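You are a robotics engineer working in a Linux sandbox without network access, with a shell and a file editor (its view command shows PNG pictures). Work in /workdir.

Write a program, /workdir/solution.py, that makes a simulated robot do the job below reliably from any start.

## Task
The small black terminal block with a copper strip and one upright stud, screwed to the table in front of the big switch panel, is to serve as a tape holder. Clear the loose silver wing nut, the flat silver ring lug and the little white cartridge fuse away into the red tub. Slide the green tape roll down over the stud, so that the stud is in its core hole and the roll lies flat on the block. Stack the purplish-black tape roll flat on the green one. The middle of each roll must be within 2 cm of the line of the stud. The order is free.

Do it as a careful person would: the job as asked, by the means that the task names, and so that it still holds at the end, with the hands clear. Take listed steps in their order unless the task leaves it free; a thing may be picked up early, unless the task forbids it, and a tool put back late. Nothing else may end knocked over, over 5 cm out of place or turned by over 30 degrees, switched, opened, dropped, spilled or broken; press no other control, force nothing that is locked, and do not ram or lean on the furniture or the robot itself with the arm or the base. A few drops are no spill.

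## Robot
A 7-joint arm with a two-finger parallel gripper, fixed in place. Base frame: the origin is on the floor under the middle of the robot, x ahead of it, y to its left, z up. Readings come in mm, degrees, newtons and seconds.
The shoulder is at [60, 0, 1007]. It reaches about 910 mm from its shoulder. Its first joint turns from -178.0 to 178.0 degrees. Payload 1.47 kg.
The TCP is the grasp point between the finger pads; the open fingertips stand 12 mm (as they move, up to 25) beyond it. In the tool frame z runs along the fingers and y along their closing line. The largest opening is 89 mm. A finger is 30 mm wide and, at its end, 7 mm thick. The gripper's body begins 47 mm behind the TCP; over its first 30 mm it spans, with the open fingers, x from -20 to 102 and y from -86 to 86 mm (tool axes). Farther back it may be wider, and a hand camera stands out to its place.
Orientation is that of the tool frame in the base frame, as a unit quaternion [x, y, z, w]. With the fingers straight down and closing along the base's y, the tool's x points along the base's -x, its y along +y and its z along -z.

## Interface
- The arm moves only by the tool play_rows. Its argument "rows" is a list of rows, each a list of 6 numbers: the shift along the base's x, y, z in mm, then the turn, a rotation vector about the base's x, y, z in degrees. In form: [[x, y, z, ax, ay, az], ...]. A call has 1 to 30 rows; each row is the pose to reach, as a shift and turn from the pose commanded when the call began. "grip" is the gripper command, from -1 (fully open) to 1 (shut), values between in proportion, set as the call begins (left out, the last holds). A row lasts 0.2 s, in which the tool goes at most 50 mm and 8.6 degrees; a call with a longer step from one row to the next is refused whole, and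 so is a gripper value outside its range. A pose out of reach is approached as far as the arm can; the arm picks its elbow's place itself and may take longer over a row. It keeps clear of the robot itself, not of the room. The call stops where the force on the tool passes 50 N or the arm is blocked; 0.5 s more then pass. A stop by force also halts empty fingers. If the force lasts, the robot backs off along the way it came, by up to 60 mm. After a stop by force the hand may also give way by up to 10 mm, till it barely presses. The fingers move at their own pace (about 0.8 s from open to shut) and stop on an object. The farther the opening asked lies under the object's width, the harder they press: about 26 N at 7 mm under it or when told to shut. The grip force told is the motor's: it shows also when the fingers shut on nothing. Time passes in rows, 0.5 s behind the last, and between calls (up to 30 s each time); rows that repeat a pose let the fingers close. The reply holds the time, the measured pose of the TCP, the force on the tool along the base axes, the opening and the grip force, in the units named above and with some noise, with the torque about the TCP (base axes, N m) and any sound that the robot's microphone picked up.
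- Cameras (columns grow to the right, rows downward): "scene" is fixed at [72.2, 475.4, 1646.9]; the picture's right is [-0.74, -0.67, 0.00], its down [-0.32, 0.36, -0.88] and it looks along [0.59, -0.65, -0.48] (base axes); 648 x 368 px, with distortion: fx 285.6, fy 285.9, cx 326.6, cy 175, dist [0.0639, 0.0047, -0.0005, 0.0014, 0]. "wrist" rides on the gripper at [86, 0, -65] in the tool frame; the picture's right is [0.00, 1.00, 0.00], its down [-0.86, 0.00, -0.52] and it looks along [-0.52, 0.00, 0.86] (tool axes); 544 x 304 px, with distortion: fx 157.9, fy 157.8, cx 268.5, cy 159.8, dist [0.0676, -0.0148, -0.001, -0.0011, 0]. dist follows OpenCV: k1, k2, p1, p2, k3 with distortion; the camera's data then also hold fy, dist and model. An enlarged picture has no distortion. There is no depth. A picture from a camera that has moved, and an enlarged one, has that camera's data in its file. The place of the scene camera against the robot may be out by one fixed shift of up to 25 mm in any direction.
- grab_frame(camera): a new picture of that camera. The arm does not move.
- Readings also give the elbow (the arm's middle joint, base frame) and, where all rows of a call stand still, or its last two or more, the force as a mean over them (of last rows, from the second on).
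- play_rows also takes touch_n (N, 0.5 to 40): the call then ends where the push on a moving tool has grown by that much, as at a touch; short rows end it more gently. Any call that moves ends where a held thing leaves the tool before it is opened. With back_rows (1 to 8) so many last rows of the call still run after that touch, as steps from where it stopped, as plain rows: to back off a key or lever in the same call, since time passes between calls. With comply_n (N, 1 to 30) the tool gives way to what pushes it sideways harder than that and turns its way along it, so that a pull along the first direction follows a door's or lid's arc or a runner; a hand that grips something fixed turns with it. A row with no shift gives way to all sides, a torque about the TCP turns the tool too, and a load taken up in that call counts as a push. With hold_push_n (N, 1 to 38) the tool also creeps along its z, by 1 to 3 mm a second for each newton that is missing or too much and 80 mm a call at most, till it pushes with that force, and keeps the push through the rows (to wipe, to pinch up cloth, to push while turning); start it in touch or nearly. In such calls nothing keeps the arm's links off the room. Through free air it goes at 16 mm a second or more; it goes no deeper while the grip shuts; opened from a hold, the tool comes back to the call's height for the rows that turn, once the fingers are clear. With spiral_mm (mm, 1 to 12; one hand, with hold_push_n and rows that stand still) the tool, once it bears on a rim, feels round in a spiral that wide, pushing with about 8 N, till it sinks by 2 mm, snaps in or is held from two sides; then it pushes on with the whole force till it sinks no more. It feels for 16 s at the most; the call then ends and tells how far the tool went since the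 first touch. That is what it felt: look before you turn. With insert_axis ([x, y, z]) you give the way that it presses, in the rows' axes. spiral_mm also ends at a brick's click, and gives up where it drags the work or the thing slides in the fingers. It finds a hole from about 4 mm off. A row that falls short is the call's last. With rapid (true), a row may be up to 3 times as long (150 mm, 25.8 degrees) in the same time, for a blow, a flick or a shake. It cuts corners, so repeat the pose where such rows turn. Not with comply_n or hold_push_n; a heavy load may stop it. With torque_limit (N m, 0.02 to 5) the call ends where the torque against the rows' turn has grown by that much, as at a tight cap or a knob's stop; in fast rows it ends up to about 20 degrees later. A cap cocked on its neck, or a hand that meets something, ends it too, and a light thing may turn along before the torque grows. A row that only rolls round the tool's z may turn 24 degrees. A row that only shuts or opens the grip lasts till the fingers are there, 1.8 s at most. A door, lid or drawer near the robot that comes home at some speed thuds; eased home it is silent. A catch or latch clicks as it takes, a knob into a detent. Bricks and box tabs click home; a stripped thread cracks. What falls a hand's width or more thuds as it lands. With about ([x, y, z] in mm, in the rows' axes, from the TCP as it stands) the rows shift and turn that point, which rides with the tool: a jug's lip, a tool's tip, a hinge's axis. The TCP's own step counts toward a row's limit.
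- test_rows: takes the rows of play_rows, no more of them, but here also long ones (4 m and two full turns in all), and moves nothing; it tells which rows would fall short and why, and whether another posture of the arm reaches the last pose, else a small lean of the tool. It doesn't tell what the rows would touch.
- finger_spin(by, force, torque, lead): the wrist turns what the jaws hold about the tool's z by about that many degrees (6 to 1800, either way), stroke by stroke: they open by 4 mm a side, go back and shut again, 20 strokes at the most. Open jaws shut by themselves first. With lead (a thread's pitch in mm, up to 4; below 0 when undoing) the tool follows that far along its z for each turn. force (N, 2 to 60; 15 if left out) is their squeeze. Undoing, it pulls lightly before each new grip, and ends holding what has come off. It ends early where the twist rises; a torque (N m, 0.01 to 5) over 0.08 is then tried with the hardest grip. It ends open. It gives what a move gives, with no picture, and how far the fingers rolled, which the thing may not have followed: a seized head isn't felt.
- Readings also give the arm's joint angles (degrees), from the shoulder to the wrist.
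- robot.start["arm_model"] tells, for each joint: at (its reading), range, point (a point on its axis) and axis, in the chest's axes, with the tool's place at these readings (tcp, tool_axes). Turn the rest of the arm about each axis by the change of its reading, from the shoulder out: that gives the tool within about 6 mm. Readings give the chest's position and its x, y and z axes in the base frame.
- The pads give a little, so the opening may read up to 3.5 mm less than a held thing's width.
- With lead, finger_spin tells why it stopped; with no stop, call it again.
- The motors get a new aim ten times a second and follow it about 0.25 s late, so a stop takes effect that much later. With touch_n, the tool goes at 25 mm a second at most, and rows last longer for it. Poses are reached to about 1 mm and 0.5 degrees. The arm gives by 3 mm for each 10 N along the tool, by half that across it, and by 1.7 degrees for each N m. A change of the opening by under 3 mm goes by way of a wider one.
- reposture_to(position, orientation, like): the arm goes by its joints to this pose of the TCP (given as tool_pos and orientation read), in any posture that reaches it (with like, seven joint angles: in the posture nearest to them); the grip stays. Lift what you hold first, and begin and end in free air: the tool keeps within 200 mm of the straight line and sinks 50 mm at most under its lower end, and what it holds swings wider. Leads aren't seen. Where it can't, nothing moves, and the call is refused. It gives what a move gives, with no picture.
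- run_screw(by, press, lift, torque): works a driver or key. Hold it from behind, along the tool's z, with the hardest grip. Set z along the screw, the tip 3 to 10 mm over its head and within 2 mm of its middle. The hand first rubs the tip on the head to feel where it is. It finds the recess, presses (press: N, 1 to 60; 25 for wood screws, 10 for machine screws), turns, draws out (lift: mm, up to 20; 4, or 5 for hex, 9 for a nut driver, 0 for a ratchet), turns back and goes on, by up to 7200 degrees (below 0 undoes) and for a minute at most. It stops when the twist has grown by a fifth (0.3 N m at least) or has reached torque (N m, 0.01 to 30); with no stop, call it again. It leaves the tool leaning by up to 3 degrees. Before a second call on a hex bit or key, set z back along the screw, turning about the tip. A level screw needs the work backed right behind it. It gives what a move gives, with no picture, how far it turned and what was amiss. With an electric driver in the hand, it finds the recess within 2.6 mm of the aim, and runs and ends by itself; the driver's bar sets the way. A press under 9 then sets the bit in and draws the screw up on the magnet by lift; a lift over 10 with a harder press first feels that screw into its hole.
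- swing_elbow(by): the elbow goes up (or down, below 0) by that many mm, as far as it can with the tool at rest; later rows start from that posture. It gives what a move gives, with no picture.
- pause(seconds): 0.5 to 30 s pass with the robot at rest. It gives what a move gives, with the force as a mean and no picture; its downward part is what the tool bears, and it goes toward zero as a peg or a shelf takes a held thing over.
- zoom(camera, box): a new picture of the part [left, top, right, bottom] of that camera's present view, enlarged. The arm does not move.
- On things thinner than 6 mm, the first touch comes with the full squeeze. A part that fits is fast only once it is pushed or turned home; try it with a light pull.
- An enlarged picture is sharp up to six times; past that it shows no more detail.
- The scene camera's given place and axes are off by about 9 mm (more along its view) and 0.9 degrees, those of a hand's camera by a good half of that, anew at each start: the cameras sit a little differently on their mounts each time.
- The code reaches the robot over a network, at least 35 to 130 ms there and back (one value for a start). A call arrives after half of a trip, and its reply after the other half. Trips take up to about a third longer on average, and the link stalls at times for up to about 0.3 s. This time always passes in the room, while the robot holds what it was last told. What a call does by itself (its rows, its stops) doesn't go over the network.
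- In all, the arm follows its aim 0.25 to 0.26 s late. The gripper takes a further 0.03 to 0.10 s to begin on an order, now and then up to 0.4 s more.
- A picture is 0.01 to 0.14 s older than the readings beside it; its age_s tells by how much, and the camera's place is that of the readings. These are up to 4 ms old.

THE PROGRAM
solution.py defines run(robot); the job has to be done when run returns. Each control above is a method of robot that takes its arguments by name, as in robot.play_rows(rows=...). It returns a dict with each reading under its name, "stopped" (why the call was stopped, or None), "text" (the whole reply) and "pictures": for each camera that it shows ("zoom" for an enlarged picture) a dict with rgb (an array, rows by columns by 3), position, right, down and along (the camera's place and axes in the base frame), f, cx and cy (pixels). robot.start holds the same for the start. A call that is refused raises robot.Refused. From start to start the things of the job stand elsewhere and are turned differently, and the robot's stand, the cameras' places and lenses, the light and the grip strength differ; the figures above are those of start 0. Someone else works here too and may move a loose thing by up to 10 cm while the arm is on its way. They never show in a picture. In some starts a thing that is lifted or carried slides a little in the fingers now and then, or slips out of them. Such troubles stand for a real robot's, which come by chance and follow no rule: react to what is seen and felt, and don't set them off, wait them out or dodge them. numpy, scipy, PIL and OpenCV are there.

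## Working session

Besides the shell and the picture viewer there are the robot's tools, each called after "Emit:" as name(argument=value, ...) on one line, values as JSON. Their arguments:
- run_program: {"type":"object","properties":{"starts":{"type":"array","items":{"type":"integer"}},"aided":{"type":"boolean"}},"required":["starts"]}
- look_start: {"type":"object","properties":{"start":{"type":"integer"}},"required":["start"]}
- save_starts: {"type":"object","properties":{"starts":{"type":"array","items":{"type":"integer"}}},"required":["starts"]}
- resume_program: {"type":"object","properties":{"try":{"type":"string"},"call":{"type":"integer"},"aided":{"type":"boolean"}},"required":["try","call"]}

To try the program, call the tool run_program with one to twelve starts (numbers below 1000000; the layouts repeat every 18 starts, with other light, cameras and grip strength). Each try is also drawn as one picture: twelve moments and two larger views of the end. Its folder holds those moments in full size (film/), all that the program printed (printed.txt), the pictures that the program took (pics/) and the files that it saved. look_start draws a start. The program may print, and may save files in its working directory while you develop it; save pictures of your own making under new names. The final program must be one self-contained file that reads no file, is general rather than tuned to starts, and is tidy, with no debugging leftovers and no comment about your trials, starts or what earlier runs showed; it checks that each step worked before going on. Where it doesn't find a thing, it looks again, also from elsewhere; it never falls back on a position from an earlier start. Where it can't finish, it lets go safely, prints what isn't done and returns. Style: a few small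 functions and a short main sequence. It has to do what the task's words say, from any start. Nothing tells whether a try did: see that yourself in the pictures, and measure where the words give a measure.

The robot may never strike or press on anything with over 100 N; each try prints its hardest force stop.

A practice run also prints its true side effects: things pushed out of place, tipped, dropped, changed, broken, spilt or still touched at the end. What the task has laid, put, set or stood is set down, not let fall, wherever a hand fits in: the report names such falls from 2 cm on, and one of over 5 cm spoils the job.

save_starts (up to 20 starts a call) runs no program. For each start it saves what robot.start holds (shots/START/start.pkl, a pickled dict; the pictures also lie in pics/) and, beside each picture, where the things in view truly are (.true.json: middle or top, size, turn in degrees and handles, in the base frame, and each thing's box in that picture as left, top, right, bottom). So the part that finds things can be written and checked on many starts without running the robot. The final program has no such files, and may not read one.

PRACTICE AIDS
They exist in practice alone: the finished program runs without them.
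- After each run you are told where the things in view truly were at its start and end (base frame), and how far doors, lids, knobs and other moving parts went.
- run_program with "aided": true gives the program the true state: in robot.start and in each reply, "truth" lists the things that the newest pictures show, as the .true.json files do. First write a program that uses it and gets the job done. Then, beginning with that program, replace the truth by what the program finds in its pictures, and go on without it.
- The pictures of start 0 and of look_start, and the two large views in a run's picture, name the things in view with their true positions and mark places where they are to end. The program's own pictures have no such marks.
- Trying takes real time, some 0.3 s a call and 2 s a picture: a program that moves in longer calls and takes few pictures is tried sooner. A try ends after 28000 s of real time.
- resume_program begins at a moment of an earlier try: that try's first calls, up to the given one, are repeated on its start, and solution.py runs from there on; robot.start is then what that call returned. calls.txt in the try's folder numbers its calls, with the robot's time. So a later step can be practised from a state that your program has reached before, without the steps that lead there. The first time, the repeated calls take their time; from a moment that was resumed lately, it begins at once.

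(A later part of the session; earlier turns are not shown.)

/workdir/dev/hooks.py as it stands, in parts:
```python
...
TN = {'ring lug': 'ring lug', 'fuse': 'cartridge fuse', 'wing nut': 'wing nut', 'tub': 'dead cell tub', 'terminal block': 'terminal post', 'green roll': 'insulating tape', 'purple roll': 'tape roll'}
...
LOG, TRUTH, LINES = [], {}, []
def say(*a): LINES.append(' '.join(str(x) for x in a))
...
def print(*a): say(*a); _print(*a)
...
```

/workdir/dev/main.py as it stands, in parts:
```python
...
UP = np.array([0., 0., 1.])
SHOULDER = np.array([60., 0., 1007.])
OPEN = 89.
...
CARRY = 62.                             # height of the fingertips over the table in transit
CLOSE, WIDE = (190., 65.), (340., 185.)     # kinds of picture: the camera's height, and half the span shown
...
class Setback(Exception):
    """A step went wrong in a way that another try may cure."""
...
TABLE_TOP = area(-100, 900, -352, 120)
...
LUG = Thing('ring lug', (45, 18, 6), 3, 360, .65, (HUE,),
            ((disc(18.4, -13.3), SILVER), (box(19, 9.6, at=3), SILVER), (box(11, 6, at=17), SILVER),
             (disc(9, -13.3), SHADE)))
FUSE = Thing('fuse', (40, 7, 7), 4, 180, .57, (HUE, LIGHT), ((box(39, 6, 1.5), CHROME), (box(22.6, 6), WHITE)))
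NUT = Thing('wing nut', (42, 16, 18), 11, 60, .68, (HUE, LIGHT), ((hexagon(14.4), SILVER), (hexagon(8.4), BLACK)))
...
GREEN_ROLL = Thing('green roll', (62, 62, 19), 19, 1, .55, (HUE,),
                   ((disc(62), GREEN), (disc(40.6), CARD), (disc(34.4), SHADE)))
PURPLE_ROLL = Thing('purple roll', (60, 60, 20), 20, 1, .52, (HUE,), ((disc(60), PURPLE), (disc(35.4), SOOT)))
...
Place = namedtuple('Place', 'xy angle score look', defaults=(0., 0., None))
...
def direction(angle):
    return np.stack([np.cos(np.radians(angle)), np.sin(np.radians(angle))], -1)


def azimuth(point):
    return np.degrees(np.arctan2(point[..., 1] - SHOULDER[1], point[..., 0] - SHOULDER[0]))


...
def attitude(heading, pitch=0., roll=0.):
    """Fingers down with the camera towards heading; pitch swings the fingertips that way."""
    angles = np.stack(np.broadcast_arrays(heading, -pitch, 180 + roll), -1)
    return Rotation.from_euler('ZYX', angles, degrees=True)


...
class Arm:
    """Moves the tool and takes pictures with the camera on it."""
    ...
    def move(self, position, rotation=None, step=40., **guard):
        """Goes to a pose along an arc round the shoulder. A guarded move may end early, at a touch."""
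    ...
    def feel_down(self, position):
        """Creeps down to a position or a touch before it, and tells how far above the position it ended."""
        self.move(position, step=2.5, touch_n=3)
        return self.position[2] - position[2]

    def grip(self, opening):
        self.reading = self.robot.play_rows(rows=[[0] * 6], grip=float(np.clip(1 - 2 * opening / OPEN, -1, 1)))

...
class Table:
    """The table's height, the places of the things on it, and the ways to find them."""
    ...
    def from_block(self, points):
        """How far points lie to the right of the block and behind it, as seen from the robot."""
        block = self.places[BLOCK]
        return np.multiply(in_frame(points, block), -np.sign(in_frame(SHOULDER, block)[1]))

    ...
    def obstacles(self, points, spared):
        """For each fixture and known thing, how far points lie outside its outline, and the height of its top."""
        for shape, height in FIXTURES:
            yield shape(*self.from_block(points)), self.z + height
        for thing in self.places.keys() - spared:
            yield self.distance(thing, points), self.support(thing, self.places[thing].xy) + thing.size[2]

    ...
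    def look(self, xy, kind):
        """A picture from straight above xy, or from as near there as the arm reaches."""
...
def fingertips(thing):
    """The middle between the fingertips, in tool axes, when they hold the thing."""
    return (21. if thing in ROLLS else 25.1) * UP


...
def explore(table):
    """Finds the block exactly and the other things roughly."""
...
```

Emit:
run_program(starts=[58,49,53], aided=true)

```text
start 58: the program ran to its end; ended at 286 s after 167 calls; force stops 0; side effects: none; picture: runs/023_start58/film.png
truly, at the start (base frame, mm): wing nut middle [395.0, 394.0, 949.0], turned 171.0 degrees; dead cell tub middle [555.0, 42.0, 962.0], turned 112.0 degrees; ring lug middle [524.0, 571.0, 943.0], turned 38.0 degrees; cartridge fuse middle [456.0, 542.0, 943.0], turned 15.0 degrees; insulating tape middle [318.0, 491.0, 949.0], turned -86.0 degrees; terminal post middle [382.0, 594.0, 953.0], turned -45.0 degrees; tape roll middle [187.0, 433.0, 950.0], turned 171.0 degrees; AA cell middle [592.0, 351.0, 951.0], turned -45.0 degrees; test key middle [706.0, 239.0, 968.0], slid to -0.0 (shut 0.0, open 3.0)
truly, at the end (base frame, mm): wing nut middle [577.0, -41.0, 963.0], turned -160.0 degrees; dead cell tub middle [592.0, -37.0, 962.0], turned 111.0 degrees; ring lug middle [590.0, -36.0, 947.0], turned 18.0 degrees; cartridge fuse middle [590.0, -37.0, 952.0], turned 20.0 degrees; insulating tape middle [382.0, 594.0, 964.0], turned -83.0 degrees; terminal post middle [382.0, 594.0, 953.0], turned -45.0 degrees; tape roll middle [382.0, 595.0, 984.0], turned 169.0 degrees; test key middle [706.0, 239.0, 968.0], slid to -0.0 (shut 0.0, open 3.0); battery cable stub middle [848.0, 99.0, 950.0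], turned -37.0 degrees; cell tester middle [721.0, 283.0, 958.0], turned -45.0 degrees
truly, parts that move: test key slides from 0 (shut) to 3 (open) mm: -0 at the start, -0 to -0 on the way, -0 at the end; minus contact slides from 0 (shut) to 4 (open) mm: -0 at the start, -0 to -0 on the way, -0 at the end; main switch turns from 0 (shut) to 90 (open) degrees: 0 at the start, 0 to 0 on the way, 0 at the end; nav lamp switch turns from -15 (shut) to 15 (open) degrees: -15 at the start, -15 to -15 on the way, -15 at the end; blower switch turns from -15 (shut) to 15 (open) degrees: -15 at the start, -15 to -15 on the way, -15 at the end
Setback: stopped in row 7: the held thing left the tool; the commanded pose is now the measured one

start 49: the program ran to its end; ended at 258 s after 149 calls; force stops 0; side effects: none; picture: runs/023_start49/film.png
truly, at the start (base frame, mm): wing nut middle [492.0, -454.0, 949.0], turned -164.0 degrees; dead cell tub middle [570.0, -257.0, 962.0], turned -169.0 degrees; ring lug middle [378.0, -267.0, 943.0], turned -7.0 degrees; cartridge fuse middle [749.0, 13.0, 943.0], turned 159.0 degrees; insulating tape middle [520.0, -30.0, 949.0], turned -90.0 degrees; terminal post middle [690.0, 0.0, 953.0], turned -90.0 degrees; tape roll middle [574.0, -141.0, 950.0], turned -7.0 degrees
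truly, at the end (base frame, mm): wing nut middle [578.0, -247.0, 955.0], turned 80.0 degrees; dead cell tub middle [570.0, -257.0, 962.0], turned -169.0 degrees; ring lug middle [568.0, -246.0, 947.0], turned -79.0 degrees; cartridge fuse middle [561.0, -253.0, 949.0], turned 92.0 degrees; insulating tape middle [689.0, 0.0, 964.0], turned -90.0 degrees; terminal post middle [690.0, 0.0, 953.0], turned -90.0 degrees; tape roll middle [691.0, 0.0, 984.0], turned 13.0 degrees; machine screw middle [675.0, -196.0, 948.0], turned -92.0 degrees; AA cell middle [667.0, -320.0, 951.0], turned -90.0 degrees; machine screw middle [672.0, -154.0, 948.0], turned -102.0 degrees; screw tray middle [690.0, -180.0, 951.0], turned -90.0 degrees; AA cell middle [690.0, -320.0, 951.0], turned -90.0 degrees; machine screw middle [708.0, -195.0, 948.0], turned -72.0 degrees; cell tray middle [690.0, -320.0, 951.0], turned -90.0 degrees; machine screw middle [705.0, -154.0, 948.0], turned -82.0 degrees; AA cell middle [713.0, -320.0, 951.0], turned -90.0 degrees
truly, parts that move: top tool cabinet drawer slides from 0 (shut) to 375 (open) mm: 0 at the start, 0 to 0 on the way, 0 at the end; main switch turns from 0 (shut) to 90 (open) degrees: 0 at the start, 0 to 0 on the way, 0 at the end; nav lamp switch turns from -15 (shut) to 15 (open) degrees: -15 at the start, -15 to -15 on the way, -15 at the end; blower switch turns from -15 (shut) to 15 (open) degrees: -15 at the start, -15 to -15 on the way, -15 at the end; test key slides from 0 (shut) to 3 (open) mm: -0 at the start, -0 to -0 on the way, -0 at the end; minus contact slides from 0 (shut) to 4 (open) mm: -0 at the start, -0 to -0 on the way, -0 at the end; float switch turns from 0 (shut) to 35 (open) degrees: -0 at the start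, -0 to -0 on the way, -0 at the end

start 53: the program ran to its end; ended at 248 s after 148 calls; force stops 0; side effects: none; picture: runs/023_start53/film.png
truly, at the start (base frame, mm): wing nut middle [426.0, -440.0, 949.0], turned -63.0 degrees; dead cell tub middle [226.0, -612.0, 962.0], turned -50.0 degrees; ring lug middle [503.0, -591.0, 943.0], turned 148.0 degrees; cartridge fuse middle [491.0, -365.0, 943.0], turned -99.0 degrees; insulating tape middle [372.0, -362.0, 949.0], turned 180.0 degrees; terminal post middle [523.0, -453.0, 953.0], turned -135.0 degrees; tape roll middle [107.0, -412.0, 950.0], turned -137.0 degrees
truly, at the end (base frame, mm): wing nut middle [233.0, -607.0, 966.0], turned -141.0 degrees; dead cell tub middle [226.0, -612.0, 962.0], turned -50.0 degrees; ring lug middle [223.0, -616.0, 947.0], turned 39.0 degrees; cartridge fuse middle [228.0, -612.0, 953.0], turned -141.0 degrees; insulating tape middle [523.0, -452.0, 964.0], turned -175.0 degrees; terminal post middle [523.0, -453.0, 953.0], turned -135.0 degrees; tape roll middle [523.0, -452.0, 984.0], turned -102.0 degrees; AA cell middle [281.0, -663.0, 951.0], turned -135.0 degrees; AA cell middle [297.0, -679.0, 951.0], turned -135.0 degrees; cell tray middle [297.0, -679.0, 951.0], turned -135.0 degrees; machine screw middle [374.0, -580.0, 948.0], turned -137.0 degrees; AA cell middle [313.0, -695.0, 951.0], turned -135.0 degrees; screw tray middle [396.0, -580.0, 951.0], turned -135.0 degrees; machine screw middle [402.0, -549.0, 948.0], turned -147.0 degrees; machine screw middle [397.0, -603.0, 948.0], turned -117.0 degrees; test key middle [168.0, -776.0, 968.0], slid to -0.0 (shut 0.0, open 3.0)
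truly, parts that move: main switch turns from 0 (shut) to 90 (open) degrees: 0 at the start, 0 to 0 on the way, 0 at the end; nav lamp switch turns from -15 (shut) to 15 (open) degrees: -15 at the start, -15 to -15 on the way, -15 at the end; test key slides from 0 (shut) to 3 (open) mm: -0 at the start, -0 to -0 on the way, -0 at the end; plus contact slides from 0 (shut) to 0 (open) mm: -0 at the start, -0 to -0 on the way, -0 at the end; minus contact slides from 0 (shut) to 4 (open) mm: -0 at the start, -0 to -0 on the way, -0 at the end
```

```bash
cd /workdir/dev; cat > t_drop.py <<'E'

# ======== test of recovery: lets each thing fall during its first carries
DROPS = {NUT: 3, FUSE: 2, LUG: 2, GREEN_ROLL: 1, PURPLE_ROLL: 1}
_waypoint = waypoint
def waypoint(table, goal):
    arm = table.arm; pos, rot = _waypoint(table, goal); th = arm.hold.thing
    if DROPS[th] > 0:
        DROPS[th] -= 1
        rng = np.random.default_rng(int(abs(table.mount[0]) * 1e4 + arm.robot.n))
        way = (pos - arm.aim)[:2]
        if np.linalg.norm(way) < 40: way = goal - arm.aim[:2]
        speed = rng.choice([0, 0, 15, 35]); n = int(min(4, max(1, np.linalg.norm(way) // max(speed, 1))))
        rows = np.outer(np.arange(1, n + 1), np.r_[way / np.linalg.norm(way) * speed, 0, 0, 0, 0])
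        arm.reading = arm.robot.play_rows(rows=rows.tolist(), grip=float(1 - 2 * (arm.opening + 12) / OPEN)); arm.aim = arm.aim + rows[-1, :3]
        arm.grip(0)
        raise Setback('test drop of the %s at speed %d' % (th.name, speed))
    return pos, rot
E
cat main.py hooks.py t_drop.py > ../solution.py
```

```text
(no output)
```

Emit:
run_program(starts=[54,55,56,57], aided=true)

```text
start 54: the program ran to its end; ended at 750 s after 538 calls; force stops 0; side effects: none; picture: runs/024_start54/film.png
truly, at the start (base frame, mm): wing nut middle [495.0, -14.0, 949.0], turned 114.0 degrees; dead cell tub middle [483.0, -314.0, 962.0], turned 42.0 degrees; ring lug middle [581.0, -188.0, 943.0], turned 60.0 degrees; cartridge fuse middle [667.0, -39.0, 943.0], turned -35.0 degrees; insulating tape middle [585.0, -24.0, 949.0], turned -33.0 degrees; terminal post middle [740.0, 0.0, 953.0], turned -90.0 degrees; tape roll middle [475.0, -141.0, 950.0], turned -77.0 degrees
truly, at the end (base frame, mm): wing nut middle [526.0, -139.0, 948.0], turned 117.0 degrees; dead cell tub middle [483.0, -314.0, 962.0], turned 41.0 degrees; ring lug middle [474.0, -308.0, 947.0], turned -50.0 degrees; cartridge fuse middle [485.0, -308.0, 949.0], turned -46.0 degrees; insulating tape middle [740.0, 1.0, 964.0], turned -34.0 degrees; terminal post middle [740.0, 0.0, 953.0], turned -90.0 degrees; tape roll middle [739.0, 1.0, 984.0], turned -60.0 degrees; AA cell middle [717.0, -320.0, 951.0], turned -90.0 degrees; machine screw middle [724.0, -196.0, 948.0], turned -92.0 degrees; AA cell middle [740.0, -320.0, 951.0], turned -90.0 degrees; cell tray middle [740.0, -320.0, 951.0], turned -90.0 degrees; machine screw middle [722.0, -154.0, 948.0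], turned -102.0 degrees; screw tray middle [740.0, -180.0, 951.0], turned -90.0 degrees; AA cell middle [763.0, -320.0, 951.0], turned -90.0 degrees; machine screw middle [757.0, -196.0, 948.0], turned -72.0 degrees; machine screw middle [755.0, -154.0, 948.0], turned -82.0 degrees
truly, parts that move: main switch turns from 0 (shut) to 90 (open) degrees: 0 at the start, 0 to 0 on the way, 0 at the end; nav lamp switch turns from -15 (shut) to 15 (open) degrees: -15 at the start, -15 to -15 on the way, -15 at the end; blower switch turns from -15 (shut) to 15 (open) degrees: -15 at the start, -15 to -15 on the way, -15 at the end; test key slides from 0 (shut) to 3 (open) mm: -0 at the start, -0 to -0 on the way, -0 at the end; minus contact slides from 0 (shut) to 4 (open) mm: -0 at the start, -0 to -0 on the way, -0 at the end; plus contact slides from 0 (shut) to 0 (open) mm: -0 at the start, -0 to -0 on the way, -0 at the end; float switch turns from 0 (shut) to 35 (open) degrees: -0 at the start, -0 to -0 on the way, -0 at the end
Setback: test drop of the ring lug at speed 35
Setback: test drop of the ring lug at speed 0
Setback: test drop of the fuse at speed 0
Setback: test drop of the fuse at speed 0
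Setback: test drop of the wing nut at speed 35
Setback: test drop of the wing nut at speed 15
Setback: test drop of the wing nut at speed 35
Setback: the wing nut is not to be seen
Setback: test drop of the green roll at speed 0
Setback: test drop of the purple roll at speed 0
Setback: the wing nut is not to be seen
Setback: the wing nut is not to be seen
Setback: the wing nut is not to be seen
Setback: the wing nut is not to be seen
Not done: stow the wing nut

start 55: the program ran to its end; ended at 930 s after 636 calls; force stops 0; side effects: none; picture: runs/024_start55/film.png
truly, at the start (base frame, mm): wing nut middle [513.0, -12.0, 949.0], turned -8.0 degrees; dead cell tub middle [441.0, -275.0, 962.0], turned 160.0 degrees; ring lug middle [616.0, -80.0, 943.0], turned 134.0 degrees; cartridge fuse middle [756.0, -32.0, 943.0], turned 153.0 degrees; insulating tape middle [578.0, 32.0, 949.0], turned 90.0 degrees; terminal post middle [740.0, 50.0, 953.0], turned -90.0 degrees; tape roll middle [455.0, -165.0, 950.0], turned 166.0 degrees
truly, at the end (base frame, mm): wing nut middle [455.0, -13.0, 949.0], turned -178.0 degrees; dead cell tub middle [441.0, -275.0, 962.0], turned 160.0 degrees; ring lug middle [441.0, -273.0, 946.0], turned -109.0 degrees; cartridge fuse middle [442.0, -273.0, 953.0], turned 71.0 degrees; insulating tape middle [740.0, 49.0, 964.0], turned 94.0 degrees; terminal post middle [740.0, 50.0, 953.0], turned -90.0 degrees; tape roll middle [741.0, 51.0, 984.0], turned -174.0 degrees; AA cell middle [717.0, -270.0, 951.0], turned -90.0 degrees; machine screw middle [725.0, -146.0, 948.0], turned -92.0 degrees; AA cell middle [740.0, -270.0, 951.0], turned -90.0 degrees; cell tray middle [740.0, -270.0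, 951.0], turned -90.0 degrees; machine screw middle [722.0, -104.0, 948.0], turned -102.0 degrees; screw tray middle [740.0, -130.0, 951.0], turned -90.0 degrees; AA cell middle [763.0, -270.0, 951.0], turned -90.0 degrees; machine screw middle [757.0, -145.0, 948.0], turned -72.0 degrees
truly, parts that move: test key slides from 0 (shut) to 3 (open) mm: -0 at the start, -0 to -0 on the way, -0 at the end; minus contact slides from 0 (shut) to 4 (open) mm: -0 at the start, -0 to -0 on the way, -0 at the end; nav lamp switch turns from -15 (shut) to 15 (open) degrees: -15 at the start, -15 to -15 on the way, -15 at the end; main switch turns from 0 (shut) to 90 (open) degrees: 0 at the start, 0 to 0 on the way, 0 at the end; top tool cabinet drawer slides from 0 (shut) to 375 (open) mm: 0 at the start, 0 to 0 on the way, 0 at the end; float switch turns from 0 (shut) to 35 (open) degrees: -0 at the start, -0 to -0 on the way, -0 at the end; blower switch turns from -15 (shut) to 15 (open) degrees: -15 at the start, -15 to -15 on the way, -15 at the end; plus contact slides from 0 (shut) to 0 (open) mm: -0 at the start, -0 to -0 on the way, -0 at the end
Setback: test drop of the ring lug at speed 0
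Setback: test drop of the ring lug at speed 35
Setback: the fingers did not get hold of the ring lug
Setback: test drop of the fuse at speed 35
Setback: test drop of the fuse at speed 15
Setback: test drop of the wing nut at speed 0
Setback: the wing nut is not to be seen
Setback: the wing nut is not to be seen
Setback: the wing nut is not to be seen
Setback: test drop of the green roll at speed 0
Setback: test drop of the purple roll at speed 35
Setback: the wing nut is not to be seen
Setback: the wing nut is not to be seen
Setback: the wing nut is not to be seen
Setback: the wing nut is not to be seen
Not done: stow the wing nut

start 56: the program ran to its end; ended at 752 s after 516 calls; force stops 0; side effects: panel screw was pushed out of place; panel screw was pushed out of place; panel screw was pushed out of place; panel screw was pushed out of place; picture: runs/024_start56/film.png
truly, at the start (base frame, mm): wing nut middle [560.0, 461.0, 949.0], turned 111.0 degrees; dead cell tub middle [478.0, 68.0, 962.0], turned 80.0 degrees; ring lug middle [394.0, 185.0, 943.0], turned 119.0 degrees; cartridge fuse middle [392.0, 613.0, 943.0], turned -150.0 degrees; insulating tape middle [298.0, 422.0, 949.0], turned -43.0 degrees; terminal post middle [382.0, 523.0, 953.0], turned -45.0 degrees; tape roll middle [159.0, 354.0, 950.0], turned 84.0 degrees
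truly, at the end (base frame, mm): wing nut middle [612.0, 426.0, 946.0], turned -47.0 degrees; dead cell tub middle [478.0, 68.0, 962.0], turned 80.0 degrees; ring lug middle [466.0, 70.0, 947.0], turned -8.0 degrees; cartridge fuse middle [473.0, 69.0, 953.0], turned 171.0 degrees; insulating tape middle [382.0, 523.0, 964.0], turned -52.0 degrees; terminal post middle [382.0, 523.0, 953.0], turned -45.0 degrees; tape roll middle [381.0, 524.0, 984.0], turned 70.0 degrees; AA cell middle [592.0, 281.0, 951.0], turned -45.0 degrees; AA cell middle [608.0, 297.0, 951.0], turned -45.0 degrees; cell tray middle [608.0, 297.0, 951.0], turned -45.0 degrees; AA cell middle [624.0, 313.0, 951.0], turned -45.0 degrees; machine screw middle [549.0, 362.0, 948.0], turned -73.0 degrees; cell tester middle [721.0, 212.0, 958.0], turned -45.0 degrees; machine screw middle [533.0, 377.0, 948.0], turned -53.0 degrees; screw tray middle [523.0, 391.0, 951.0], turned -39.0 degrees; machine screw middle [519.0, 402.0, 948.0], turned -71.0 degrees
truly, parts that move: test key slides from 0 (shut) to 3 (open) mm: -0 at the start, -0 to -0 on the way, -0 at the end; plus contact slides from 0 (shut) to 0 (open) mm: -0 at the start, -0 to -0 on the way, -0 at the end; minus contact slides from 0 (shut) to 4 (open) mm: -0 at the start, -0 to -0 on the way, -0 at the end; main switch turns from 0 (shut) to 90 (open) degrees: 0 at the start, 0 to 0 on the way, 0 at the end; nav lamp switch turns from -15 (shut) to 15 (open) degrees: -15 at the start, -15 to -15 on the way, -15 at the end; blower switch turns from -15 (shut) to 15 (open) degrees: -15 at the start, -15 to -15 on the way, -15 at the end
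Setback: test drop of the ring lug at speed 35
Setback: test drop of the ring lug at speed 0
Setback: test drop of the fuse at speed 0
Setback: test drop of the fuse at speed 15
Setback: test drop of the wing nut at speed 35
Setback: the fingers did not get hold of the wing nut
Setback: the fingers did not get hold of the wing nut
Setback: the fingers did not get hold of the wing nut
Setback: test drop of the green roll at speed 0
Setback: test drop of the purple roll at speed 35
Setback: test drop of the wing nut at speed 35
Setback: the wing nut is not to be seen
Setback: the wing nut is not to be seen
Setback: the wing nut is not to be seen
Not done: stow the wing nut

start 57: the program ran to its end; ended at 613 s after 404 calls; force stops 0; side effects: none; picture: runs/024_start57/film.png
truly, at the start (base frame, mm): wing nut middle [406.0, -347.0, 949.0], turned 147.0 degrees; dead cell tub middle [387.0, -457.0, 962.0], turned -149.0 degrees; ring lug middle [401.0, -52.0, 943.0], turned -105.0 degrees; cartridge fuse middle [725.0, 55.0, 943.0], turned -107.0 degrees; insulating tape middle [549.0, -16.0, 949.0], turned -91.0 degrees; terminal post middle [690.0, 0.0, 953.0], turned -90.0 degrees; tape roll middle [482.0, -139.0, 950.0], turned 15.0 degrees; machine screw middle [674.0, -196.0, 948.0], turned -92.0 degrees; screw tray middle [690.0, -180.0, 951.0], turned -90.0 degrees; AA cell middle [667.0, -320.0, 951.0], turned -90.0 degrees; AA cell middle [690.0, -320.0, 951.0], turned -90.0 degrees; cell tray middle [690.0, -320.0, 951.0], turned -90.0 degrees; AA cell middle [713.0, -320.0, 951.0], turned -90.0 degrees
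truly, at the end (base frame, mm): wing nut middle [378.0, -450.0, 956.0], turned 149.0 degrees; dead cell tub middle [387.0, -457.0, 962.0], turned -149.0 degrees; ring lug middle [375.0, -149.0, 947.0], turned -101.0 degrees; cartridge fuse middle [390.0, -451.0, 947.0], turned 119.0 degrees; insulating tape middle [689.0, 1.0, 964.0], turned -91.0 degrees; terminal post middle [690.0, 0.0, 953.0], turned -90.0 degrees; tape roll middle [689.0, -1.0, 984.0], turned 41.0 degrees; test key middle [668.0, -480.0, 968.0], slid to -0.0 (shut 0.0, open 3.0); AA cell middle [667.0, -320.0, 951.0], turned -90.0 degrees; AA cell middle [690.0, -320.0, 951.0], turned -90.0 degrees; cell tray middle [690.0, -320.0, 951.0], turned -90.0 degrees; cell tester middle [710.0, -460.0, 958.0], turned -90.0 degrees; AA cell middle [713.0, -320.0, 951.0], turned -90.0 degrees
truly, parts that move: top tool cabinet drawer slides from 0 (shut) to 375 (open) mm: 0 at the start, 0 to 0 on the way, 0 at the end; main switch turns from 0 (shut) to 90 (open) degrees: 0 at the start, 0 to 0 on the way, 0 at the end; nav lamp switch turns from -15 (shut) to 15 (open) degrees: -15 at the start, -15 to -15 on the way, -15 at the end; blower switch turns from -15 (shut) to 15 (open) degrees: -15 at the start, -15 to -15 on the way, -15 at the end; test key slides from 0 (shut) to 3 (open) mm: -0 at the start, -0 to -0 on the way, -0 at the end; minus contact slides from 0 (shut) to 4 (open) mm: -0 at the start, -0 to -0 on the way, -0 at the end
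Setback: test drop of the ring lug at speed 0
Setback: test drop of the ring lug at speed 35
Setback: the ring lug is not to be seen
Setback: the ring lug is not to be seen
Setback: test drop of the fuse at speed 35
Setback: test drop of the fuse at speed 0
Setback: test drop of the wing nut at speed 35
Setback: test drop of the wing nut at speed 0
Setback: test drop of the wing nut at speed 0
Setback: test drop of the green roll at speed 35
Setback: test drop of the purple roll at speed 15
```

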